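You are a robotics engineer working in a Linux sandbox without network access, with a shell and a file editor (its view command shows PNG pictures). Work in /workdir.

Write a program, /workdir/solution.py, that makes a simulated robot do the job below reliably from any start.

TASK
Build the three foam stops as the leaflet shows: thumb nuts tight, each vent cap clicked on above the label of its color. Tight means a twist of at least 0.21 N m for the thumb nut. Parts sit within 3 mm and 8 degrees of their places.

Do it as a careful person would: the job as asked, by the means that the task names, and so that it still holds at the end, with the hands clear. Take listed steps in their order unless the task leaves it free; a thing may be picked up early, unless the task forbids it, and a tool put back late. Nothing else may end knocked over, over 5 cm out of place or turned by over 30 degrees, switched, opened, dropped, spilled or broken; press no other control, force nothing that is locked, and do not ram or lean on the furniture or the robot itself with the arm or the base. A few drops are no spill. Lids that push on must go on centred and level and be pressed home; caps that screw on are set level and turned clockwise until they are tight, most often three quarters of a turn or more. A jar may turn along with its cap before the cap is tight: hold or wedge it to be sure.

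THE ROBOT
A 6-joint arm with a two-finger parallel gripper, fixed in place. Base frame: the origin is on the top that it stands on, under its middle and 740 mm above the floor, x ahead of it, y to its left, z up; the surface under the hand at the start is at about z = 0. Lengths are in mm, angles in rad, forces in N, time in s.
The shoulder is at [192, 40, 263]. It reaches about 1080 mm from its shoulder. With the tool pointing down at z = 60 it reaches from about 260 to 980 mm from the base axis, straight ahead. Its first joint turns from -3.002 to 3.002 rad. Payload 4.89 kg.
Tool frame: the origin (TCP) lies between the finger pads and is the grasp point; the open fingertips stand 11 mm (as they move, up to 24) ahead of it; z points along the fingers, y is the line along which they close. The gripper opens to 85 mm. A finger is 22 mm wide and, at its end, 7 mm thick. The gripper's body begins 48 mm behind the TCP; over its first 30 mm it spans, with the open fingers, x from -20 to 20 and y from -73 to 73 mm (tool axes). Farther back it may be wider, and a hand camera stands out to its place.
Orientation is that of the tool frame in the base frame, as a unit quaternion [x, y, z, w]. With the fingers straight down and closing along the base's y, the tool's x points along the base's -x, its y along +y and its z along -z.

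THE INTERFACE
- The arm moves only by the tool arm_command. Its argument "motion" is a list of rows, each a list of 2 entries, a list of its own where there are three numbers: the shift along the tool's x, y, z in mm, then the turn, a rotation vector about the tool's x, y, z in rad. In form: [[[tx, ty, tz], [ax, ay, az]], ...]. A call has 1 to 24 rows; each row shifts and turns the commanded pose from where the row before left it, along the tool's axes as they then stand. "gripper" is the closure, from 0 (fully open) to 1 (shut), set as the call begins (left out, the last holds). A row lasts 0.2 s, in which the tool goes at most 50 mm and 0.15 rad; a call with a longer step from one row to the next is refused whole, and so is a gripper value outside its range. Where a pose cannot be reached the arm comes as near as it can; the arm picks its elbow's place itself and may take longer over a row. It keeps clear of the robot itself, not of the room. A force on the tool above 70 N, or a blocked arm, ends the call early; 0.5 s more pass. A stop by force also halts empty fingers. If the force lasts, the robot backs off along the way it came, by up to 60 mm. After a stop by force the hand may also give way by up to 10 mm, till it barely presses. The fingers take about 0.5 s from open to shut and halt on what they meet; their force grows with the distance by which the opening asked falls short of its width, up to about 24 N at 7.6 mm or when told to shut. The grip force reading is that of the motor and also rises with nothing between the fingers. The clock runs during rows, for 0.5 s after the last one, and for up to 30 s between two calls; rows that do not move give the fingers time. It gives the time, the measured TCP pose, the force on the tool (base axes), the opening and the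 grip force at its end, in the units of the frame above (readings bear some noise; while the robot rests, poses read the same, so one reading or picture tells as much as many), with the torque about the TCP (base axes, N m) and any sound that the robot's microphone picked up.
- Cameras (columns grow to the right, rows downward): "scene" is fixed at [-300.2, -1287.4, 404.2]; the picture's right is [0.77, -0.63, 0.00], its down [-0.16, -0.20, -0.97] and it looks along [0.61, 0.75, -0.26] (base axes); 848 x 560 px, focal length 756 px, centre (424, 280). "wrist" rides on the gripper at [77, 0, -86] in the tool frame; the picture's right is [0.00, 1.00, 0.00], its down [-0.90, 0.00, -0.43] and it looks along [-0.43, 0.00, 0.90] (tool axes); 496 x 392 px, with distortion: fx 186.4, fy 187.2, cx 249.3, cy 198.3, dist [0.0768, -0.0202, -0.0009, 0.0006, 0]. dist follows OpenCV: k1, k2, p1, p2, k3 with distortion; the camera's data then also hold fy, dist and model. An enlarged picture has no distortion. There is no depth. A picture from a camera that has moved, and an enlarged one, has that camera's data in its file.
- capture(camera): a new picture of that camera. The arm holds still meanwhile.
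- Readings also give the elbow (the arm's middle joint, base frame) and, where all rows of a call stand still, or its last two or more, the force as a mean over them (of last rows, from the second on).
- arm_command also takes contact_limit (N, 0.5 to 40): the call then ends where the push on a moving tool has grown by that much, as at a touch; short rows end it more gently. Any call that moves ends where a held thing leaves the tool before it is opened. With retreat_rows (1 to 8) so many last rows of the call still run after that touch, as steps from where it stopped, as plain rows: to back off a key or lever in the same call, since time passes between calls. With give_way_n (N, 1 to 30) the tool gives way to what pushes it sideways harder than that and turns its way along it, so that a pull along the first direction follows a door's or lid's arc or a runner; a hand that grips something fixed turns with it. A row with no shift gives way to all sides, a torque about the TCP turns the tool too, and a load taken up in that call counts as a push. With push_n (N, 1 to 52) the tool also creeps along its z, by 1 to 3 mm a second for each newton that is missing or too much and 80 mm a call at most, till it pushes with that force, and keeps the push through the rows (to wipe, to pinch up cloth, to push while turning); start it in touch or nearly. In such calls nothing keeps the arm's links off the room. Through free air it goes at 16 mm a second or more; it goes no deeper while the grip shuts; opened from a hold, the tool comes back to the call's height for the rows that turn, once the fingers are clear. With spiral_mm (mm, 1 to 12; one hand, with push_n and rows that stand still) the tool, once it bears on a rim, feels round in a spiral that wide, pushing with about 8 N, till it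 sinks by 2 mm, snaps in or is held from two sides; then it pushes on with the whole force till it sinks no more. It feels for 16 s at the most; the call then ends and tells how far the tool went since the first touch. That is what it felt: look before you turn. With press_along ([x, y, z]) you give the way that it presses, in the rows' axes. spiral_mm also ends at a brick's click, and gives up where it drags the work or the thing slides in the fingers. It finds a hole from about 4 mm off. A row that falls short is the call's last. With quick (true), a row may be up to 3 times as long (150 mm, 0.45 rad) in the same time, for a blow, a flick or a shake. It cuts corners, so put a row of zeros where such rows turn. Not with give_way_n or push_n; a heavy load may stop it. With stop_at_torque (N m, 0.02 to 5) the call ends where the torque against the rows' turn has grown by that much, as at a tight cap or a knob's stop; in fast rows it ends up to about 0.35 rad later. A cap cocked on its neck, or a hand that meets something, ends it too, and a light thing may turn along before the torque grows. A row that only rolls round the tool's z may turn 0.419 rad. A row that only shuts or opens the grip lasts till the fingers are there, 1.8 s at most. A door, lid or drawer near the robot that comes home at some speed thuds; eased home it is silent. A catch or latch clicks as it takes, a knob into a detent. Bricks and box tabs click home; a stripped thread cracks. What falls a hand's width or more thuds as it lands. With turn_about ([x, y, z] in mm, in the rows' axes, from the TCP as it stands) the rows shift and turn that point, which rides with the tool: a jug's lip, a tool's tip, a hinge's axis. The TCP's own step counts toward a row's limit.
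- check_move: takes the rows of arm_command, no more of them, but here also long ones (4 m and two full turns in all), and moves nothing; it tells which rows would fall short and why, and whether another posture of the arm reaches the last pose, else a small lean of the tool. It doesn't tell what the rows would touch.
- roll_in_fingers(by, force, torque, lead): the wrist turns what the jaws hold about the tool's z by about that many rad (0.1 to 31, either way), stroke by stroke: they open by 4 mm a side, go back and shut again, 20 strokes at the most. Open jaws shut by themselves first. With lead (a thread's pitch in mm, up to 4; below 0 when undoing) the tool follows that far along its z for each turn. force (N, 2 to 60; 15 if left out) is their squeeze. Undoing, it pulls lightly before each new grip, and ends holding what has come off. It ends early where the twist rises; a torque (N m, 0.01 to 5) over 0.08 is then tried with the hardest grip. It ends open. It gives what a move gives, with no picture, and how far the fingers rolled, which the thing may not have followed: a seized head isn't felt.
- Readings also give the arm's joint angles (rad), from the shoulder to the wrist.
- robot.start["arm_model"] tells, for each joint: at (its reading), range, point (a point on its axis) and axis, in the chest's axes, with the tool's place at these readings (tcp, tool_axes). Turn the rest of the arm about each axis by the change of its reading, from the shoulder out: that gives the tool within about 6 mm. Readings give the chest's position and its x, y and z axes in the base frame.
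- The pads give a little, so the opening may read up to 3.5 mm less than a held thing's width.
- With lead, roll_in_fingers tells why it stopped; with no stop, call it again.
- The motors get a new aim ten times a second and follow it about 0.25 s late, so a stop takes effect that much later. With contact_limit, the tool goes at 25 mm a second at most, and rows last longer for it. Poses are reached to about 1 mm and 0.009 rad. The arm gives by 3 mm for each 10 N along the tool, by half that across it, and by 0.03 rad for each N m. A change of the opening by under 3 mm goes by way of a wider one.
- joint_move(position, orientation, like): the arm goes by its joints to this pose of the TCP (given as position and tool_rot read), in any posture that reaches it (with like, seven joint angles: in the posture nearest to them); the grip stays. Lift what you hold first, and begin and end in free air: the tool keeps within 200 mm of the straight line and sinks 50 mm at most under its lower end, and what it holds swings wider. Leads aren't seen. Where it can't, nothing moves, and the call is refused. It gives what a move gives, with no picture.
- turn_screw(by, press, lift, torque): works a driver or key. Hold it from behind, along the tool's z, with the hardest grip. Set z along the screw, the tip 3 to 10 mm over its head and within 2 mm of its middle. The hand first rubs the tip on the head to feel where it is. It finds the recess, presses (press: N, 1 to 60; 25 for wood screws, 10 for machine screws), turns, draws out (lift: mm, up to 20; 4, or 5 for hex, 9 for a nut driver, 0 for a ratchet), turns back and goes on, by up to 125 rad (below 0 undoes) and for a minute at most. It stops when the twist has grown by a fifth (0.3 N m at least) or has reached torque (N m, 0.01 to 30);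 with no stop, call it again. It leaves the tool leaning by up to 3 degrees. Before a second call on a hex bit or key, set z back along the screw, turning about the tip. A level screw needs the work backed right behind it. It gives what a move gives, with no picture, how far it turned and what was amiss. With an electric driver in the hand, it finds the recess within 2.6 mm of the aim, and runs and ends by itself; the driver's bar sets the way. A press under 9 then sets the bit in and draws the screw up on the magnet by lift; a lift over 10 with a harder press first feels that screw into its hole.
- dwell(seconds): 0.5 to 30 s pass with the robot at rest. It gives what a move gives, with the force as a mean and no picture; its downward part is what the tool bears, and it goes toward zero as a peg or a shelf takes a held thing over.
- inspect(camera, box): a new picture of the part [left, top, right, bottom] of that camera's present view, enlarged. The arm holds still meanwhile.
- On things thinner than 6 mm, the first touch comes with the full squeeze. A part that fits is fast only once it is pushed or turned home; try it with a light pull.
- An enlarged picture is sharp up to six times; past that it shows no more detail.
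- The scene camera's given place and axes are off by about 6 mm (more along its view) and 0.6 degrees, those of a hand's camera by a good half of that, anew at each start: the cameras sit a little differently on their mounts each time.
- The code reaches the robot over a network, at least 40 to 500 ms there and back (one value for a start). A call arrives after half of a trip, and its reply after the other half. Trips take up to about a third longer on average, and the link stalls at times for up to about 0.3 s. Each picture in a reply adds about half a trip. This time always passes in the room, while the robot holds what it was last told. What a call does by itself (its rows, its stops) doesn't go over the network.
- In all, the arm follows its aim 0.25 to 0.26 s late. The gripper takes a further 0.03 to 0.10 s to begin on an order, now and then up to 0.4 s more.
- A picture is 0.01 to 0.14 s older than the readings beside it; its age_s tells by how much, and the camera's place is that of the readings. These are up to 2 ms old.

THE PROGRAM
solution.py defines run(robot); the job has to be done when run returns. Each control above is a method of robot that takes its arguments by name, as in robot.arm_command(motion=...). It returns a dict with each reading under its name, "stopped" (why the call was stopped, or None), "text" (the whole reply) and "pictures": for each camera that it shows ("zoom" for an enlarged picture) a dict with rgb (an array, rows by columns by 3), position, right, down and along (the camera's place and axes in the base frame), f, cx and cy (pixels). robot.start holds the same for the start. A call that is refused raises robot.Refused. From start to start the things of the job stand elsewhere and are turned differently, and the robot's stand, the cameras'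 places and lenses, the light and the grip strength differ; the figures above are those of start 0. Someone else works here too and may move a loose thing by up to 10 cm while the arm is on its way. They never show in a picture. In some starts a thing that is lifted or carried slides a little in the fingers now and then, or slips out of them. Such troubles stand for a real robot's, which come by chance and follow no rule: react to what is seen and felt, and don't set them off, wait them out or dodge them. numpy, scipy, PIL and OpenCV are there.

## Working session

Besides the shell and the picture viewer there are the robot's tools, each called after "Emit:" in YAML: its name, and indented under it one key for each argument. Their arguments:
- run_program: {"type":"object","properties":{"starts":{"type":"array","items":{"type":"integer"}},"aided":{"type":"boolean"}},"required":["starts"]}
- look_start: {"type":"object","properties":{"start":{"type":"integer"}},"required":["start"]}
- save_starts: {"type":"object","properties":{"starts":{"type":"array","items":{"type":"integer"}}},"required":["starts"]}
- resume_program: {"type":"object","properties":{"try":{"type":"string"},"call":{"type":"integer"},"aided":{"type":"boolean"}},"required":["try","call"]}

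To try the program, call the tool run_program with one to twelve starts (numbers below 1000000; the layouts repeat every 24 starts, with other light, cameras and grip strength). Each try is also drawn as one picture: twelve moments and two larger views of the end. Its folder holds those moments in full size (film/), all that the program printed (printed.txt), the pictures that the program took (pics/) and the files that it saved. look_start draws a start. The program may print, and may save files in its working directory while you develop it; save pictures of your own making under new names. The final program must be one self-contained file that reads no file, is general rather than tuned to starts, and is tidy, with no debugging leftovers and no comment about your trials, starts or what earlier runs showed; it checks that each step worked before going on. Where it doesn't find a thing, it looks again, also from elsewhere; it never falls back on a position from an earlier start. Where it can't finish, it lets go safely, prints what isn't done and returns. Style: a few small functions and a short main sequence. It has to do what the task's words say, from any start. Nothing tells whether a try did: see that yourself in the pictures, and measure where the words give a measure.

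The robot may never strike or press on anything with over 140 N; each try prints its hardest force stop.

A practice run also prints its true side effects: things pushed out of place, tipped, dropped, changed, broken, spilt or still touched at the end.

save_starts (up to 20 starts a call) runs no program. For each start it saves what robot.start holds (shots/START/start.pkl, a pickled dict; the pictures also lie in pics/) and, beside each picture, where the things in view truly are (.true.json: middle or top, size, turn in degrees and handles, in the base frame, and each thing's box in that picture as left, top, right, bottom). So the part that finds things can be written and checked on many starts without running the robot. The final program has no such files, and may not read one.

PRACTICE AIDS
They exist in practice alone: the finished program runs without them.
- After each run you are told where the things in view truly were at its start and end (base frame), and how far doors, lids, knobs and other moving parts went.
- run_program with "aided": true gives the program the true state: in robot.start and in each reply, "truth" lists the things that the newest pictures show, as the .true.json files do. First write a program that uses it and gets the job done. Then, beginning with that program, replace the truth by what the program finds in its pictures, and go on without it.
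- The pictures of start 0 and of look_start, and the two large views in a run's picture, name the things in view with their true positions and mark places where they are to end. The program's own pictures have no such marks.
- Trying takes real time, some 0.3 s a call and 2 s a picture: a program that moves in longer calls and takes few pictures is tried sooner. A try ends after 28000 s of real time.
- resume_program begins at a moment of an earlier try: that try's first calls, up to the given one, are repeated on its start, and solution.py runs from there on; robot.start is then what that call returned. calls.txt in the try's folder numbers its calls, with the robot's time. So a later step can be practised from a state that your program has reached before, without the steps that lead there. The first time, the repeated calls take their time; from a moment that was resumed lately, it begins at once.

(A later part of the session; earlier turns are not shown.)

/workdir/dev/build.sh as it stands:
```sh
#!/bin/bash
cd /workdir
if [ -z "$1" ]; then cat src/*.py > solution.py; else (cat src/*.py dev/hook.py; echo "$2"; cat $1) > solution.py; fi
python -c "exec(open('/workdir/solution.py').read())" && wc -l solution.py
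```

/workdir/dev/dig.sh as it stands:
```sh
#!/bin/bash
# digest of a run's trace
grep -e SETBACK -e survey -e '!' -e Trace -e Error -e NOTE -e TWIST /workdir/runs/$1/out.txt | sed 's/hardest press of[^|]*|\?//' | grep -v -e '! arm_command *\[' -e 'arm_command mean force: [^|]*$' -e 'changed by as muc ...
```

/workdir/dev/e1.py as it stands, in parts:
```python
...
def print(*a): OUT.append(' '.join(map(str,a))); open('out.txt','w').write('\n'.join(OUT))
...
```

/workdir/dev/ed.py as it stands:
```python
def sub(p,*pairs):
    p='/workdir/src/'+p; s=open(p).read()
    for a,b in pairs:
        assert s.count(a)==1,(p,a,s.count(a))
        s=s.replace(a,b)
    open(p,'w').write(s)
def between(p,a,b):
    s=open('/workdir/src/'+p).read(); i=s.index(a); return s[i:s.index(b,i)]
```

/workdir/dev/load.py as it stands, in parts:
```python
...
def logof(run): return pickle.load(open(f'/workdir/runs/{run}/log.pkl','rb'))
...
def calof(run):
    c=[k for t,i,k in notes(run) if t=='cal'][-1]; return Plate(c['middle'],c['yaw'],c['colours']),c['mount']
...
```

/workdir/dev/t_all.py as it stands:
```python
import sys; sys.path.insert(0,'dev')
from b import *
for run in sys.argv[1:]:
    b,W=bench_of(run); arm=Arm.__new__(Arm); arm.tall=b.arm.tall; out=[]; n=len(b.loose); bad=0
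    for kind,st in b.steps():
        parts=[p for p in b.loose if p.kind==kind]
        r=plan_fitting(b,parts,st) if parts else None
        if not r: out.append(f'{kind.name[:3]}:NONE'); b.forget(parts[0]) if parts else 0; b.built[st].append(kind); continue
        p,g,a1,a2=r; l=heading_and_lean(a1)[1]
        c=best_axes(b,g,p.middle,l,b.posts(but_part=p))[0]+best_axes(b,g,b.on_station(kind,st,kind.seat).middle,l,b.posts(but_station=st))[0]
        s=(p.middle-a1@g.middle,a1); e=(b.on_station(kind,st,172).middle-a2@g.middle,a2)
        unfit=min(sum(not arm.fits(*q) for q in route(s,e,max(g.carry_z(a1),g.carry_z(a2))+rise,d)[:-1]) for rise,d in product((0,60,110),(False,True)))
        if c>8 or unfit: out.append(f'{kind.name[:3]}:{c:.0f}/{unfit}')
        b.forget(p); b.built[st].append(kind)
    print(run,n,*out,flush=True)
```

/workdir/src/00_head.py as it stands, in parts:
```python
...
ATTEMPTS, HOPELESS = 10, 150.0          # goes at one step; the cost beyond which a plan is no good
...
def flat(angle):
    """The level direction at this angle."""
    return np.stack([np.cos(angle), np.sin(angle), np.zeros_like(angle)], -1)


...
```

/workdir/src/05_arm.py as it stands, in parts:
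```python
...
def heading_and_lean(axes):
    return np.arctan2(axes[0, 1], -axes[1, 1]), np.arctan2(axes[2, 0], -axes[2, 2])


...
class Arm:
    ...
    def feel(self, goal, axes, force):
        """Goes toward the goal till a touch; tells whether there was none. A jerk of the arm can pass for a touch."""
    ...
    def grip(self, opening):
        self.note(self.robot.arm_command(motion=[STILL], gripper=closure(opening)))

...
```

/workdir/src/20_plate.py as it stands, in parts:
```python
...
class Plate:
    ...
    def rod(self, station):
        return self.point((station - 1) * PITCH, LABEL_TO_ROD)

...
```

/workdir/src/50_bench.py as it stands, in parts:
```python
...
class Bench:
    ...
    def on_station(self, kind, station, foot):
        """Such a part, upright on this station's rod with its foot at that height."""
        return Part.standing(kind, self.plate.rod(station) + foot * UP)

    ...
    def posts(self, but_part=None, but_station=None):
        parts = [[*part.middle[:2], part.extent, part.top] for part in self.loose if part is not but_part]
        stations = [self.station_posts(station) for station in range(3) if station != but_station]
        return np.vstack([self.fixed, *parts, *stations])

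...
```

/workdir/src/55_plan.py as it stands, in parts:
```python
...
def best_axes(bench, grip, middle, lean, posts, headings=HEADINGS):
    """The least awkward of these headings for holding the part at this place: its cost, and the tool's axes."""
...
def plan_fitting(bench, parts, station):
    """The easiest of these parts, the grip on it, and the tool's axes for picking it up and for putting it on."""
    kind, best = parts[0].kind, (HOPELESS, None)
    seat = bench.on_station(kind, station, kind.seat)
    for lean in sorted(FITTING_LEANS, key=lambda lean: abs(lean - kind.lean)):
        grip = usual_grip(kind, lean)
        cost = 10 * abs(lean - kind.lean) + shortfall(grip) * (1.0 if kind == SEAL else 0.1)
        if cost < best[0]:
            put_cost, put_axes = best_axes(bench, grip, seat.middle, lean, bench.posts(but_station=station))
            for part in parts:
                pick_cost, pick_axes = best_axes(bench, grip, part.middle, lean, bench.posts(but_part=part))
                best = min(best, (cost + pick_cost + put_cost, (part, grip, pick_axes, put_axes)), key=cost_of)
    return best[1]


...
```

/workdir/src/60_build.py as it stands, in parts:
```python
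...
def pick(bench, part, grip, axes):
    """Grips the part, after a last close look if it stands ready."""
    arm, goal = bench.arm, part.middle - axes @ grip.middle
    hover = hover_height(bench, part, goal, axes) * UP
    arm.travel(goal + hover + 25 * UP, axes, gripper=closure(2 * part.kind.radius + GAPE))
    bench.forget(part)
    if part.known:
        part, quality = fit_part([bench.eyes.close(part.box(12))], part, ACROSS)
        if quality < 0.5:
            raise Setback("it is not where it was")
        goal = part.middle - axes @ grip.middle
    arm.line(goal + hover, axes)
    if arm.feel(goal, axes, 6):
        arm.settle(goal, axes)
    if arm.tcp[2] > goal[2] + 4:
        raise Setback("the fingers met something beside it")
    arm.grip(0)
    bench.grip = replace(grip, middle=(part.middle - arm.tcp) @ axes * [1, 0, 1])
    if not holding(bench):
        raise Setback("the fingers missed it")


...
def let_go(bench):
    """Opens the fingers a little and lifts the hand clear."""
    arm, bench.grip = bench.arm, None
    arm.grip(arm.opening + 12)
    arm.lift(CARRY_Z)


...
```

View /workdir/start0/pics/000_scene.png

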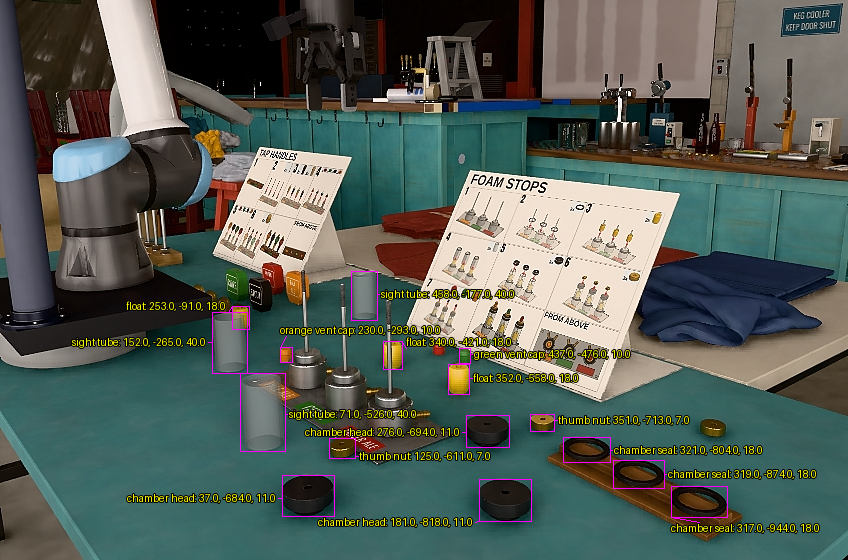

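```bash
cd /workdir && python dev/slips.py 009; cat dev/load.py; ls runs/019_start26; ls runs/019_start26/film
```

```text
009_start1 r seal op 50.4 gf 43 row 21 / 24 dt 4.8 [384. 214.] [-45.  29.] -> [219. 196.] 214 [22. 29.] lands [(array([252.,  56.]), 3.0, 0)]
009_start1 r head op 50.6 gf 42 row 8: / 18 dt 2.3 [ -2. 256.] [157.  -0.] -> [-10. 225.] 225 [149.   0.] lands [(array([-136.,  271.]), 11.0, 180)]
010_start2 r head op 50.1 gf 24 row 7: / 11 dt 1.9 [ 99. 157.] [150.   0.] -> [ 86. 150.] 229 [150.  -0.] lands [(array([-97.,  46.]), 183.0, 1)]
010_start2 r head op 88.3 gf 2 row 3: / 13 dt 19.4 [-96.  48.] [146.  -1.] -> [-102.   46.] 155 [82. -1.] lands [(array([-98.,  47.]), 126.0, 0)]
010_start4 r head op 50.5 gf 45 row 5: / 5 dt 2.6 [204. 134.] [143.   0.] -> [202. 132.] 224 [143.  -0.] lands [(array([209., 188.]), 11.0, 0)]
011_start1 t tube op 45.9 gf 43 row 8: / 17 dt 2.2 [-312.  104.] [105.   9.] -> [-292.  108.] 278 [104.   8.] lands [(array([-303.,   25.]), 23.0, 90)]
011_start1 mb nut op 28.8 gf 43 row 6: / 17 dt 2.0 [387.  44.] [90.  0.] -> [383.  45.] 218 [90. -0.] lands [(array([390.,  43.]), 7.0, 0)]
011_start4 r head op 51.0 gf 45 row 12 / 12 dt 3.2 [ 22. 203.] [150.   0.] -> [ 1. 46.] 210 [135.  -0.] lands [(array([ -2., 123.]), 11.0, 0)]
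011_start4 r head op 50.5 gf 44 row 10 / 15 dt 2.5 [ 215. -153.] [120.  -0.] -> [154. -77.] 225 [124.  -0.] lands [(array([ 217., -157.]), 11.0, 0)]
017_start2 mb nut op 28.4 gf 24 row 16 / 16 dt 3.7 [ 157. -106.] [128.  -0.] -> [-67.  38.] 219 [141.  -0.] lands [(array([ 39., -11.]), 11.0, 0)]
018_start25 r head op 50.6 gf 28 row 7: / 13 dt 1.9 [ 139. -207.] [105.   9.] -> [ 140. -202.] 223 [104.   8.] lands [(array([ 138., -292.]), 11.0, 180)]
018_start28 r head op 50.4 gf 41 row 12 / 13 dt 2.9 [ 216. -153.] [120.  -0.] -> [132.  10.] 225 [131.  -0.] lands [(array([ 201., -105.]), 11.0, 0)]
018_start28 r head op 50.7 gf 40 row 11 / 14 dt 2.6 [ 201. -103.] [113.   0.] -> [155. -22.] 223 [130.  -0.] lands [(array([203., -99.]), 11.0, 0)]
018_start28 r head op 50.7 gf 40 row 10 / 14 dt 2.6 [202. -99.] [113.   0.] -> [162. -33.] 226 [128.  -0.] lands [(array([201., -94.]), 11.0, 0)]
018_start31 t tube op 46.6 gf 23 row 22 / 22 dt 5.0 [-330.  271.] [-135.   -0.] -> [89. 56.] 273 [-172.    0.] lands [(array([ -7., 147.]), 40.0, 0)]
018_start34 r head op 50.0 gf 39 row 13 / 15 dt 3.7 [ 116. -161.] [-165.    9.] -> [-41. -37.] 226 [-170.    9.] lands [(array([  48., -111.]), 11.0, 0)]
import glob,pickle,json,sys,time
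for f in sorted(glob.glob('/workdir/src/*.py')): exec(compile(open(f).read(),f,'exec'))
np.set_printoptions(precision=1,suppress=True,linewidth=220)
def truth(s):
    T={}
    for f in glob.glob(f'/workdir/shots/{s}/pics/*.true.json'):
        for t in json.load(open(f))['things']: T[(t['name'],tuple(t['centre']))]=t
    return list(T.values())
def logof(run): return pickle.load(open(f'/workdir/runs/{run}/log.pkl','rb'))
KN={'chamber seal':SEAL,'float':FLOAT,'sight tube':TUBE,'chamber head':HEAD,'thumb nut':NUT,**{k.name:k for k in CAPS.values()}}
def tourdata(s,run=None):
    L=logof(run or f'008_start{s}'); m,y,c,mount=pickle.load(open(f'/workdir/dev/cal_{s}.pkl','rb'))
    W=[View(r['pictures']['wrist']).remount(mount) for n,k,r in L if n=='capture'][1:]
    return L,Plate(m,y,c),mount,W
KINDS={k.name:k for k in KN.values()}
def notes(run): return pickle.load(open(f'/workdir/runs/{run}/notes.pkl','rb'))
def calof(run):
    c=[k for t,i,k in notes(run) if t=='cal'][-1]; return Plate(c['middle'],c['yaw'],c['colours']),c['mount']
def tname(k): return {'seal':'chamber seal','head':'chamber head'}.get(k.name,k.name)
def first_tour(run):
    L=logof(run); plate,mount=calof(run); i1=[i for t,i,k in notes(run) if t=='cal'][-1]
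    W=[View(r['pictures']['wrist']).remount(mount) for n,k,r in L[:i1+1] if n=='capture'][1:]
    return plate,W
RUNS=['009_start%d'%s for s in (0,1,2,6,7,9)]+['010_start%d'%s for s in (0,2,3,4,5,8)]
def ground_of(plate,views):
    along, across = np.mgrid[-640:641:4, -320:481:4]
    ground = plate.point(along[..., None], across[..., None])
    bare=sum(v.shows(ground)&(v.read(v.shades['table'],ground)>0.5) for v in views)
    table = cv2.fillConvexPoly(np.zeros(bare.shape, np.uint8), cv2.convexHull(np.argwhere(bare.T)), 1) > 0
    return ground,table
calls.txt
film
film.png
log.pkl
notes.pkl
out.txt
pics
printed.txt
solution.py
00_0s.png
01_39s.png
02_84s.png
03_126s.png
04_218s.png
05_310s.png
06_390s.png
07_543s.png
08_747s.png
09_922s.png
10_1078s.png
11_1220s.png
```

```bash
cd /workdir && dev/dig.sh 019_start53 | head -50; grep -h "hardest" runs/019_start53/*.txt | sort | uniq -c | sort -k1nr | head -5 | cut -c1-200
```

```text
[75 137s] survey 24 views 18 of 18 []
[82 181s] NOTE injected side slide seal -6.00
[98 218s] NOTE look_at_rod seal True [-7.2 2.4 6.9] 0.86 true-est [-7.1 2.3 6.8] tilt 22
[103 242s] ! stopped in row 1: the force on the tool passed its limit at 70 N (the readings are from after the stop)
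[103 242s] SETBACK square_up stopped in row 1: the force on the tool passed its limit at 70 N (the readings are from after the stop)
[113 263s] NOTE look_at_rod seal True [ 0.7 -0.4 -0.4] 0.88 true-est [ 0.9 -0.7 -0.2] tilt 0
[124 286s] NOTE injected drop on rod seal
[124 286s] SETBACK fit injected drop
[135 312s] NOTE look_at_rod seal True [10. 8.1 4.7] 0.80 true-est [10.6 8.5 4.8] tilt 32
[140 336s] ! stopped in row 1: the force on the tool passed its limit at 70 N (the readings are from after the stop)
[140 336s] SETBACK square_up stopped in row 1: the force on the tool passed its limit at 70 N (the readings are from after the stop)
[150 357s] NOTE look_at_rod seal True [ 0.3 0.4 -0.8] 0.87 true-est [ 0.6 0.5 -0.2] tilt 0
[155 368s] NOTE injected slide seal 6
[166 391s] ! the tool went since the first touch: [1.2, -0.1, -0.1]|stopped in row 4: it sank and bears again, or is held from two sides
[169 399s] ! the tool went since the first touch: [-0.6, -0.3, 0.0]|stopped in row 4: it sank and bears again, or is held from two sides
[171 402s] SETBACK sink it did not go all the way on
[181 422s] NOTE look_at_rod seal True [ 0.6 -0.3 -0.6] 0.90 true-est [ 1.3 -0.2 -0.2] tilt 0
[210 485s] NOTE injected slide float 8
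[215 502s] ! the tool went since the first touch: [-0.5, 1.6, 0.1]|stopped in row 4: it sank and bears again, or is held from two sides
[218 510s] ! the tool went since the first touch: [1.4, -0.4, 0.0]|stopped in row 4: it sank and bears again, or is held from two sides
[220 512s] SETBACK sink it did not go all the way on
[230 532s] NOTE look_at_rod float True [ 1. 0.3 -0.9] 0.68 true-est [ 1.3 0.8 -0.7] tilt 0
[236 544s] NOTE injected side slide sight tube -5.00
[245 562s] ! the tool went since the first touch: [1.7, -2.1, -6.6]|stopped in row 4: it sank and bears again, or is held from two sides
[260 586s] NOTE injected drop on rod sight tube
[260 586s] SETBACK fit injected drop
[270 608s] NOTE look_at_rod sight tube True [1.2 0.2 0.1] 0.55 true-est [ 1.6 0.5 -0.7] tilt 0
[272 615s] SETBACK pick it is not where it was
[300 676s] survey 12 views 10 of 10 [('sight tube', [265.0, -96.0, 41.0], [0.0, 0.0, 1.0])]
[308 724s] NOTE posture sight tube 3 [266.4 -95.5 40. ] [ 0. -0. 10.] 0.78 true-est [ 0.6 -0.5 0. ] tilt 0
[315 739s] NOTE injected slide sight tube 7
[325 774s] ! the tool went since the first touch: [-4.1, 4.8, 0.9] [-0.4 -3.5 8.3]
[329 795s] ! the tool went since the first touch: [-1.4, -5.4, 0.4] [5. 3.7 7.3]
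[332 798s] SETBACK sink it did not go all the way on
[342 818s] NOTE look_at_rod sight tube True [-0.3 -0. -0.5] 0.57 true-est [ 0.3 -0.2 -0.7] tilt 0
[350 832s] NOTE injected side slide head -5.00
[357 850s] ! the tool went since the first touch: [2.9, -3.0, -52.2]|stopped in row 4: it sank and bears again, or is held from two sides
[371 870s] NOTE injected drop on rod head
[371 870s] SETBACK fit injected drop
[381 892s] NOTE look_at_rod head True [ 0.8 0.2 -0.7] 0.68 true-est [ 0.6 0.5 -0.7] tilt 0
[389 910s] NOTE injected slide head 10
[395 924s] ! the tool went since the first touch: [1.2, -0.2, 0.1]|stopped in row 4: it sank and bears again, or is held from two sides
[398 931s] ! the tool went since the first touch: [-1.3, 0.5, 0.1]|stopped in row 4: it sank and bears again, or is held from two sides
[400 934s] SETBACK sink it did not go all the way on
[410 954s] NOTE look_at_rod head True [-0.3 -0.5 -0.1] 0.77 true-est [ 0.3 -0.2 -0.7] tilt 0
[484 1083s] TWIST 0.42 past nan gf 44.70
[558 1210s] TWIST 0.37 past 29.00 gf 44.30
[568 1224s] NOTE injected slide thumb nut 5
[575 1239s] ! the tool went since the first touch: [-0.2, 0.1, -0.3]|stopped in row 4: it sank and bears again, or is held from two sides
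[578 1247s] ! the tool went since the first touch: [-0.2, 0.1, -0.6]|stopped in row 4: it sank and bears again, or is held from two sides
```

```bash
cd /workdir && dev/dig.sh 019_start52 | head -40; grep -h "look_at_rod seal" runs/01[89]*/out.txt | cut -c1-140 | awk '{print $6,$7,$8,$9,$10,$11}' | sort | uniq -c | sort -k1nr | head -50 | wc -l
```

```text
[75 154s] survey 24 views 18 of 18 []
[87 216s] NOTE injected drop on rod seal
[87 216s] SETBACK fit injected drop
[98 244s] NOTE look_at_rod seal True [-6.3 10.5 5.3] 0.83 true-est [-5.9 10.3 4.8] tilt 31
[112 304s] NOTE squared up
[112 304s] SETBACK check_seat it hung above its seat
[124 336s] NOTE look_at_rod seal True [-4.7 11.8 4.9] 0.80 true-est [-4.9 11.3 4.8] tilt 33
[136 387s] NOTE squared up
[136 387s] SETBACK check_seat it hung above its seat
[146 407s] NOTE look_at_rod seal True [-0.2 0.4 -0.5] 0.84 true-est [ 0.1 0.3 -0.2] tilt 0
[157 430s] ! heard: thud [-0.5 0.1 -0.2]
[158 432s] NOTE injected drop on rod seal
[158 432s] SETBACK fit injected drop
[169 458s] NOTE look_at_rod seal True [0.6 0.8 0. ] 0.81 true-est [ 0.7 0.6 -0.2] tilt 0
[176 476s] NOTE injected side slide seal 5.00
[194 515s] NOTE look_at_rod seal True [ 4.3 -3.9 7.2] 0.76 true-est [ 4.3 -4.2 6.8] tilt 20
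[204 549s] NOTE squared up
[204 549s] SETBACK check_seat it hung above its seat
[214 570s] NOTE look_at_rod seal True [ 0.1 1.3 -0.1] 0.80 true-est [ 0.3 0.8 -0.2] tilt 0
[222 588s] NOTE injected side slide float 4.00
[269 687s] NOTE injected drop on rod sight tube
[269 687s] SETBACK fit injected drop
[279 710s] NOTE look_at_rod sight tube True [ 0.4 0.4 -0.3] 0.61 true-est [ 0.1 0.3 -0.7] tilt 0
[290 731s] ! heard: thud [ 0.8 0.3 -0.2]
[291 733s] NOTE injected drop on rod sight tube
[291 733s] SETBACK fit injected drop
[301 756s] NOTE look_at_rod sight tube True [ 0.4 0.5 -0.4] 0.71 true-est [ 0.7 0.6 -0.7] tilt 0
[309 771s] NOTE injected side slide sight tube 5.00
[322 797s] NOTE injected side slide head 4.00
[331 816s] ! the tool went since the first touch: [0.1, 0.8, 0.0]|stopped in row 4: it sank and bears again, or is held from two sides
[334 824s] ! the tool went since the first touch: [-0.6, 0.2, -0.7]|stopped in row 4: it sank and bears again, or is held from two sides
[336 827s] SETBACK sink it did not go all the way on
[339 835s] NOTE letting go true-est [ 0.8 -0.8 2.3] tilt 11
[341 838s] NOTE set down [ 423. -335.6 11.7] [ 0. 0. 10.]
[367 900s] survey 12 views 9 of 9 [('head', [424.0, -337.0, 12.0], [0.0, 0.0, 1.0])]
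[375 947s] NOTE posture head 3 [ 424.1 -337.5 11. ] [ 0. 0. 10.] 0.87 true-est [-0.1 0.5 0. ] tilt 0
[422 1033s] NOTE injected side slide thumb nut 3.00
[429 1048s] ! the tool went since the first touch: [-1.0, 2.0, -4.9]|stopped in row 4: it sank and bears again, or is held from two sides
[432 1057s] ! the tool went since the first touch: [-0.5, -0.1, -0.4]|stopped in row 4: it sank and bears again, or is held from two sides
[434 1060s] SETBACK sink it did not go all the way on
24
```

```bash
cd /workdir && python - <<'E'
import sys; sys.path.insert(0,'dev')
from load import *
for run,rng in (('019_start53',list(range(100,105))+list(range(137,142))),('019_start52',range(99,113))):
    L=logof(run); plate,_=calof(run)
    for i in rng:
        n,k,r=L[i]
        if n!='arm_command': continue
        ax=Rot.from_quat(r['tool_rot']).as_matrix()
        print(run,i,{a:b for a,b in k.items() if a!='motion'},np.round(r['position'],1),np.degrees(heading_and_lean(ax)).round(),r['opening'],r['ft_force'],(r['stopped'] or '')[:40],[l for l in r['text'].splitlines() if 'hardest' in l])
    print(plate.rod(0),plate.rod(1),np.degrees(plate.yaw))
E
grep -h "look_at_rod seal" runs/018*/out.txt runs/019_start{26,30}/out.txt | cut -c1-120
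```

```text
019_start53 100 {'gripper': 0.0} [ 433.  -135.1  225.4] [63. 35.] 85.2 [-0.3, -0.3, 0.3]  []
019_start53 101 {'gripper': 0.0} [ 492.6 -211.4  224.7] [15. 40.] 85.2 [0.6, 0.6, 0.6]  []
019_start53 102 {'contact_limit': 6} [ 496.1 -211.5   56.3] [15. 40.] 85.2 [-1.0, 0.2, -0.4]  []
019_start53 103 {'gripper': 1.0} [ 495.8 -211.    56.4] [15. 40.] 53.3 [3.0, 3.4, -0.2] stopped in row 1: the force on the tool  ['stops so far: 1, the hardest at 70 N']
019_start53 104 {'gripper': 0.23176470588235298} [ 495.6 -211.    56.2] [15. 40.] 65.1 [0.4, -0.1, -0.1]  ['stops so far: 1, the hardest at 70 N']
019_start53 137 {'gripper': 0.0} [ 516.  -211.6  226.1] [55. 35.] 85.3 [-0.1, -0.8, -0.4]  ['stops so far: 1, the hardest at 70 N']
019_start53 138 {'gripper': 0.0} [ 563.4 -281.1  224.5] [15. 40.] 85.3 [-0.2, 0.5, -0.3]  ['stops so far: 1, the hardest at 70 N']
019_start53 139 {'contact_limit': 6} [ 564.3 -280.9   55.8] [15. 40.] 85.3 [0.6, -0.3, -0.4]  ['stops so far: 1, the hardest at 70 N']
019_start53 140 {'gripper': 1.0} [ 564.  -280.5   56.1] [15. 40.] 53.0 [1.2, 0.7, -2.0] stopped in row 1: the force on the tool  ['stops so far: 2, the hardest at 70 N']
019_start53 141 {'gripper': 0.23529411764705888} [ 564.1 -280.4   55.8] [15. 40.] 65.1 [0.4, 1.1, -0.1]  ['stops so far: 2, the hardest at 70 N']
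[ 499.1 -210.3    0.7] [ 568.4 -279.5    0.7] 315.01563435887005
019_start52 99 {'gripper': 0.0} [ 343.3 -242.2  224.7] [166.  23.] 85.1 [0.2, 0.2, 1.1]  []
019_start52 100 {'gripper': 0.0} [ 434.7 -134.9  224.9] [63. 35.] 85.1 [-0.7, 0.5, 0.2]  []
019_start52 101 {'gripper': 0.0} [ 495.  -211.   224.9] [15. 40.] 85.1 [-0.1, -0.7, 1.0]  []
019_start52 102 {'contact_limit': 6} [ 494.6 -212.7   56.2] [15. 40.] 85.1 [-0.2, 0.7, 0.0]  []
019_start52 103 {'gripper': 1.0} [ 492.3 -210.6   58.3] [15. 40.] 55.4 [-7.9, 8.0, 8.3]  []
019_start52 104 {'gripper': 0.20705882352941174} [ 492.4 -210.8   58.3] [16. 40.] 67.8 [-0.6, 0.8, 1.1]  []
019_start52 105 {} [ 493.3 -208.5  221.6] [15. 40.] 67.8 [-0.6, -0.4, 0.2]  []
019_start52 106 {'gripper': 0.0} [313.8 -55.  224.8] [126.  40.] 85.5 [-0.1, 0.0, -0.3]  []
019_start52 107 {'gripper': 0.0} [ 372.9 -228.2  225.9] [-119.   40.] 85.5 [-0.5, 0.3, -1.0]  []
019_start52 108 {'gripper': 0.0} [ 498.4 -205.4  226.2] [-75.  41.] 85.5 [0.2, -0.4, 0.0]  []
019_start52 109 {'contact_limit': 6} [ 499.7 -205.8   56.2] [-75.  41.] 85.5 [0.3, 0.1, 0.1]  []
019_start52 110 {'gripper': 1.0} [ 499.2 -205.8   56.5] [-76.  41.] 53.3 [-0.9, 0.1, 0.8]  []
019_start52 111 {'gripper': 0.23176470588235298} [ 499.2 -205.8   56.4] [-75.  40.] 64.6 [0.6, -0.1, 0.1]  []
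019_start52 112 {} [ 498.7 -204.4  224.9] [-75.  40.] 65.1 [0.5, 0.0, 0.0]  []
[ 499.9 -210.3    0.7] [ 569.3 -279.6    0.7] 315.0459998607068
[117 239s]    NOTE look_at_rod seal True [1.1 0.4 1.7] 0.39 true-est [ -0.4 -10.    7.4] tilt 25
[99 263s]    NOTE look_at_rod seal True [ 0.1  0.  -1. ] 0.86 true-est [0.1 0.  0.3] tilt 0
[125 326s]    NOTE look_at_rod seal True [-0.1 -0.  -1.2] 0.85 true-est [-0.2  0.3  0.3] tilt 0
[146 381s]    NOTE look_at_rod seal True [ 0.1  0.2 -1.1] 0.86 true-est [ 0.5 -0.4  0.3] tilt 0
[101 244s]    NOTE look_at_rod seal True [ 0.4  0.9 -0.1] 0.82 true-est [0.1 0.5 0.1] tilt 0
[122 296s]    NOTE look_at_rod seal True [ 0.4  0.5 -0.3] 0.77 true-est [ 0.9 -0.2  0.1] tilt 0
[145 345s]    NOTE look_at_rod seal True [ 0.1  0.2 -0.6] 0.78 true-est [ 0.6 -0.9  0.1] tilt 0
```

```bash
cd /workdir && cat dev/a.py; grep -n -e float -e 'fit ' -e SETBACK runs/019_start57/out.txt | cut -c1-170 | sed -n 1,40p; echo; dev/dig.sh 019_start48 | tail -22
```

```text
import sys; sys.path.insert(0,'dev')
from load import *
def show(run,rng,name,near=None):
    L=logof(run)
    for i in rng:
        n,k,r=L[i]
        if 'position' not in r: print(i,n); continue
        t=[(t['centre'],t['tilt']) for t in r.get('truth',[]) if t['name']==name]
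        t=min(t,key=lambda t:np.linalg.norm(np.array(t[0])-r['position'])) if t else None
        print(i,n,len(k.get('motion',[])),k.get('gripper'),k.get('contact_limit'),r['position'],np.degrees(heading_and_lean(Rot.from_quat(r['tool_rot']).as_matrix())).round(),r['opening'],r['ft_force'],(r['stopped'] or '')[:20],t)
if __name__=='__main__':
    show('011_start1',range(186,200),'sight tube'); show('011_start8',[219,220,259,260,300,301,341,342],'chamber head')
4:[78 206s]    fit [ 0.1 -0.4  0. ] 0.94 true-est [0.2 0.5 0.3] tilt 0
11:[105 267s]    fit [ 0.2 -0.2  0. ] 0.93 true-est [-0.1  0.1  0.3] tilt 0
17:[133 336s]    fit [-0.   0.5  0. ] 0.97 true-est [ 0.2 -0.6  0.3] tilt 0
23:[159 388s] == float 0 [425.6 -20.6  18.2] [158.  29.] [158.  29.] short 0.00
24:[161 396s]    fit [0.1 0.3 0. ] 0.98 true-est [ 0.3  0.3 -0.2] tilt 0
28:[171 417s] == float 1 [ 254.9 -156.    18.2] [165.  29.] [158.  29.] short 0.00
29:[173 420s]    fit [0.1 0.6 0. ] 0.99 true-est [ 0.   0.4 -0.2] tilt 0
32:[182 434s]    NOTE injected drop float [ 259.9 -320.5  230.6]
33:[182 434s]    SETBACK fit injected drop
34:[212 511s] survey 12 views 14 of 14 [('float', [263.0, -294.0, 22.0], [0.0, 0.0, 1.0])]
35:[220 558s]    NOTE posture float 3 [ 262.8 -293.8   22.3] [ 0.  0. 10.] 0.47 true-est [ 0.2  0.8 -0.3] tilt 0
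36:[220 558s] == float 1 [ 112.  -287.7   18.2] [142.  29.] [23. 29.] short 0.00
37:[223 568s]    fit [0.1 0.7 0. ] 0.99 true-est [-0.2  0.  -0.2] tilt 0
40:[234 593s] == float 2 [ 262.8 -293.8   22.3] [-98.   0.] [112.   0.] short 32.68
41:[238 613s]    fit [0.5 0.1 0. ] 0.28 true-est [-0.3  0.7 -0.3] tilt 0
42:[238 613s]    SETBACK pick it is not where it was
43:[269 694s] survey 12 views 13 of 13 [('float', [263.0, -294.0, 22.0], [0.0, 0.0, 1.0])]
44:[277 736s]    NOTE posture float 3 [ 262.8 -293.9   22.3] [ 0.  0. 10.] 0.48 true-est [ 0.2  0.9 -0.3] tilt 0
45:[277 736s] == float 2 [ 262.8 -293.9   22.3] [-98.   0.] [112.   0.] short 32.68
46:[279 745s]    fit [ -3.3 -10.6   0. ] 0.24 true-est [ 3.5 11.5 -0.3] tilt 0
47:[279 745s]    SETBACK pick it is not where it was
48:[311 828s] survey 12 views 13 of 13 [('float', [263.0, -294.0, 22.0], [0.0, 0.0, 1.0])]
49:[320 873s]    NOTE posture float 3 [ 262.9 -293.8   22.3] [ 0.  0. 10.] 0.48 true-est [ 0.1  0.8 -0.3] tilt 0
50:[320 873s] == float 2 [ 262.9 -293.8   22.3] [75.  0.] [112.   0.] short 32.68
51:[323 888s]    fit [0.  0.3 0. ] 0.57 true-est [ 0.1  0.5 -0.3] tilt 0
55:[338 914s]    fit [-0.2 -0.1  0. ] 0.94 true-est [-0.2  0.4 -0.2] tilt 0
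61:[353 941s]    fit [0.1 0.7 0. ] 0.99 true-est [-0.1  0.  -0.2] tilt 0
65:[361 955s]    SETBACK fit injected drop
75:[420 1144s]    fit [ 0.  -0.1  0. ] 0.99 true-est [0.5 0.9 0. ] tilt 180
80:[437 1175s]    fit [0.2 0.8 0. ] 1.00 true-est [ 0.6  0.8 -0.2] tilt 0
86:[453 1206s]    fit [-0.6  0.1  0. ] 0.81 true-est [ 0.1  0.7 -0.2] tilt 0
89:[461 1221s]    SETBACK fit injected drop
105:[544 1471s]    fit [ 0.1 -0.1  0. ] 0.78 true-est [-0.3 -0.1  0. ] tilt 0
110:[554 1492s]    fit [-0.1 -0.2  0. ] 0.82 true-est [-0.1 -0.1 -0.2] tilt 0
114:[563 1506s]    SETBACK fit injected drop
118:[597 1626s]    fit [2.2 1.9 0. ] 0.80 true-est [-0.3 -0.4 -0.2] tilt 0
122:[605 1642s]    SETBACK fit none was found
124:[635 1718s]    SETBACK fit none was found
127:[676 1896s]    SETBACK fit none was found
129:[705 1965s]    SETBACK fit none was found

[479 1170s] NOTE posture head 3 [ 231.3 -454.6 15.3] [-0. 0. 10.] 0.27 true-est [-2.3 0.6 -0.3] tilt 0
[479 1170s] SETBACK fit none was found
[505 1225s] survey 11 views 8 of 8 [('head', [230.0, -454.0, 15.0], [0.0, 0.0, 1.0]), ('head', [227.0, -545.0, 30.0], [-0.7, -0.7, 0.0])]
[513 1272s] NOTE posture head 3 [ 229.7 -454.3 15.3] [ 0. 0. 10.] 0.30 true-est [-0.7 0.3 -0.3] tilt 0
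[522 1297s] NOTE posture head 3 [ 222.9 -550.6 28.9] [7.7 5.1 3.7] 0.32 true-est [-4.9 -1.4 -5.9] tilt 43
[522 1297s] SETBACK fit none was found
[548 1353s] survey 11 views 8 of 8 [('head', [236.0, -590.0, 30.0], [1.0, 0.0, 0.0]), ('head', [232.0, -453.0, 15.0], [0.0, 0.0, 1.0])]
[556 1400s] NOTE posture head 3 [ 233.3 -590.8 29.6] [-8.5 5.3 0. ] 0.20 true-est [-15.3 38.8 -6.6] tilt 43
[566 1427s] NOTE posture head 3 [ 231.4 -454.9 21.4] [2. 3.3 9.2] 0.30 true-est [-2.4 0.9 -6.4] tilt 0
[566 1427s] SETBACK fit none was found
[593 1484s] survey 11 views 8 of 8 [('head', [216.0, -396.0, 15.0], [-0.0, -0.0, -1.0]), ('head', [231.0, -453.0, 15.0], [0.0, 0.0, 1.0])]
[601 1531s] NOTE posture head 3 [ 211.4 -396.2 28.2] [-4.1 -7.9 4.6] 0.27 -
[610 1556s] NOTE posture head 3 [ 232.8 -452.8 25.4] [-3.6 -2.6 -9. ] 0.30 true-est [ -3.8 -1.2 -10.4] tilt 0
[610 1556s] SETBACK fit none was found
[638 1618s] survey 11 views 8 of 8 [('head', [237.0, -494.0, 30.0], [1.0, 0.0, 0.0]), ('head', [232.0, -453.0, 15.0], [0.0, 0.0, 1.0])]
[646 1664s] NOTE posture head 3 [ 243.4 -497.1 31.9] [ 3.3 8.5 -4.1] 0.19 true-est [-14.4 43.1 -16.9] tilt 0
[655 1689s] NOTE posture head 3 [ 231.3 -454.6 21.4] [1.9 3.3 9.2] 0.34 true-est [-2.3 0.6 -6.4] tilt 0
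[655 1689s] SETBACK fit none was found
[681 1744s] survey 11 views 8 of 8 [('head', [231.0, -453.0, 15.0], [0.0, 0.0, 1.0]), ('head', [227.0, -544.0, 30.0], [-0.7, -0.7, 0.0])]
[689 1791s] NOTE posture head 3 [ 229.5 -454. 15.3] [-0. 0. 10.] 0.31 true-est [-0.5 0. -0.3] tilt 0
[698 1816s] NOTE posture head 3 [ 223.3 -544.3 26.9] [-0.9 -8.2 5.7] 0.26 true-est [-5.3 -7.7 -3.9] tilt 43
[698 1816s] SETBACK fit none was found
```

```bash
cd /workdir && python - <<'E'
import sys; sys.path.insert(0,'dev')
from load import *
L=logof('019_start48'); plate,mount=calof('019_start48')
ims=[]
for i in list(range(506,523)):
    n,k,r=L[i]
    if n=='inspect': ims.append(r['pictures']['zoom']['rgb'])
print(len(ims),[im.shape for im in ims])
ims=[cv2.resize(im,(496,392)) for im in ims[:6]]
cv2.imwrite('dev/m1.png',np.vstack([np.hstack(ims[:3]),np.hstack(ims[3:6])])[...,::-1])
T=[L[q][2]['truth'] for q in range(522,400,-1) if L[q][2].get('truth')]
loc=lambda c:np.round([(np.array(c)-plate.rod(1))@flat(plate.yaw+t) for t in (0,np.pi/2)])
print({(t['name'],tuple(loc(t['centre'])),t['centre'][2],t['tilt']) for tt in T[:30] for t in tt if 'head' in t['name']})
E
```

```text
6 [(388, 496, 3), (388, 496, 3), (388, 496, 3), (388, 496, 3), (388, 496, 3), (388, 496, 3)]
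{('chamber head', (np.float64(-98.0), np.float64(-0.0)), 126.0, 0), ('chamber head', (np.float64(52.0), np.float64(13.0)), 23.0, 43), ('chamber head', (np.float64(-46.0), np.float64(24.0)), 15.0, 0)}
```

View /workdir/dev/m1.png

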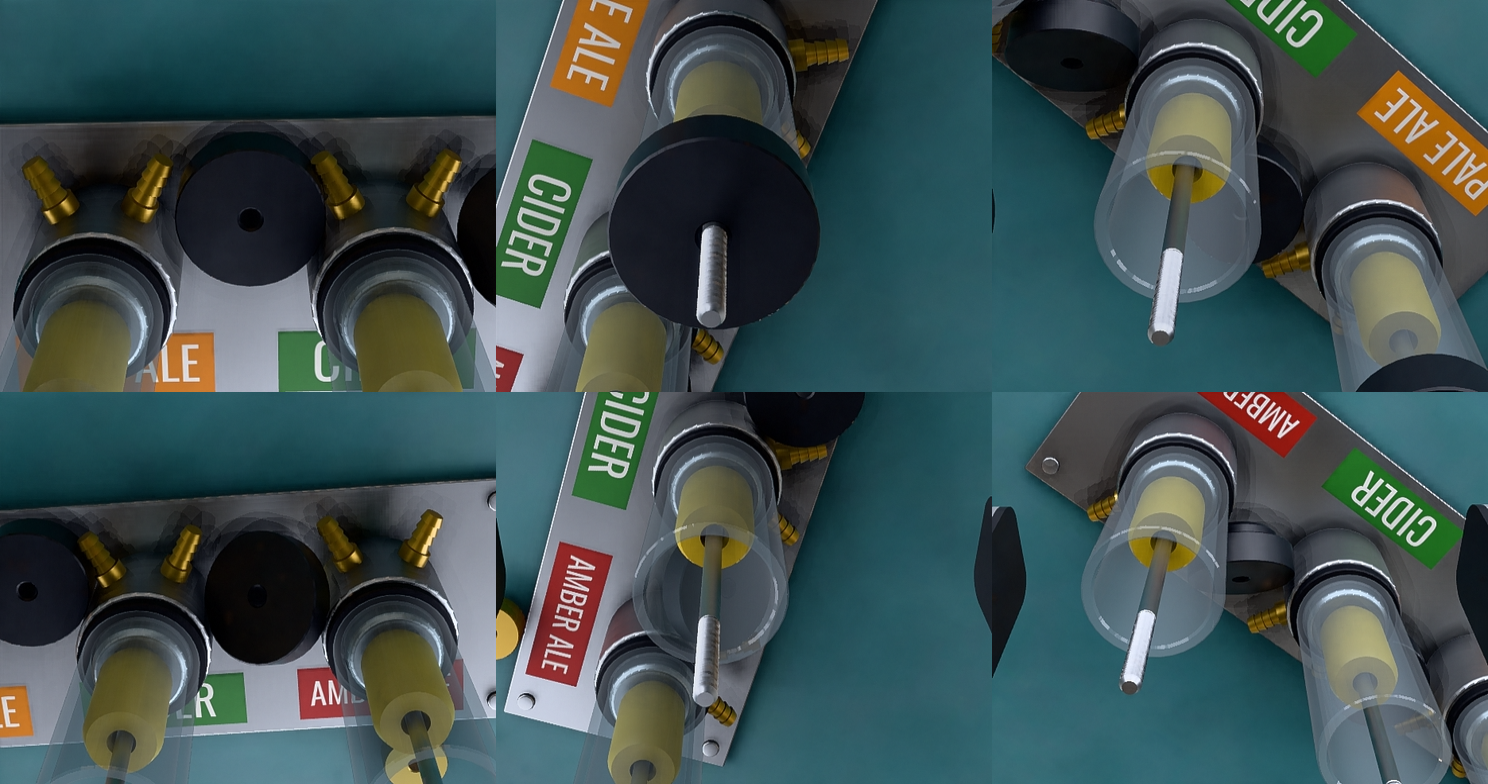

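```bash
cd /workdir && python - <<'E'
import sys; sys.path.insert(0,'dev')
from ed import *
sub('60_build.py',("""            if arm.feel(goal, axes, 6):
                arm.grip(0)
            let_go(bench)""","""            if arm.feel(goal, axes, 6):
                arm.grip(2 * kind.radius + 8)
                arm.grip(2 * kind.radius)
            let_go(bench)"""))
sub('55_plan.py',("""    kind, best = parts[0].kind, (HOPELESS, None)
    seat = bench.on_station(kind, station, kind.seat)
""","""    kind, best = parts[0].kind, (HOPELESS, None)
    seat = bench.on_station(kind, station, kind.seat)
    parts = sorted(parts, key=lambda part: part.middle @ flat(bench.plate.yaw))     # like the stations: short ways
"""),("""            for part in parts:
                pick_cost, pick_axes = best_axes(bench, grip, part.middle, lean, bench.posts(but_part=part))
                best = min(best, (cost + pick_cost + put_cost, (part, grip, pick_axes, put_axes)), key=cost_of)""",
"""            for rank, part in enumerate(parts):
                pick_cost, pick_axes = best_axes(bench, grip, part.middle, lean, bench.posts(but_part=part))
                total = cost + pick_cost + put_cost + 3 * rank
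                best = min(best, (total, (part, grip, pick_axes, put_axes)), key=cost_of)"""))
E
time python dev/t_all.py 016_start0 016_start2 016_start6 016_start7 016_start9 016_start11 018_start25 018_start27 018_start28 018_start29 018_start32 018_start34
```

```text
016_start0 18
016_start2 18
016_start6 18
016_start7 18
016_start9 18
016_start11 18 flo:9/0
018_start25 18
018_start27 18
018_start28 18
018_start29 18
Still running in the background as job /tmp/bash_jobs.1000/7543c4a1b355 (pid 6916).
```

```bash
cd /workdir && tail -2 /tmp/bash_jobs.1000/7543c4a1b355/stdout; dev/build.sh && cp solution.py dev/clean_v1.py && awk 'length>120' solution.py | wc -l
```

```text
018_start32 18 hea:15/0
018_start34 18
1298 solution.py
0
```

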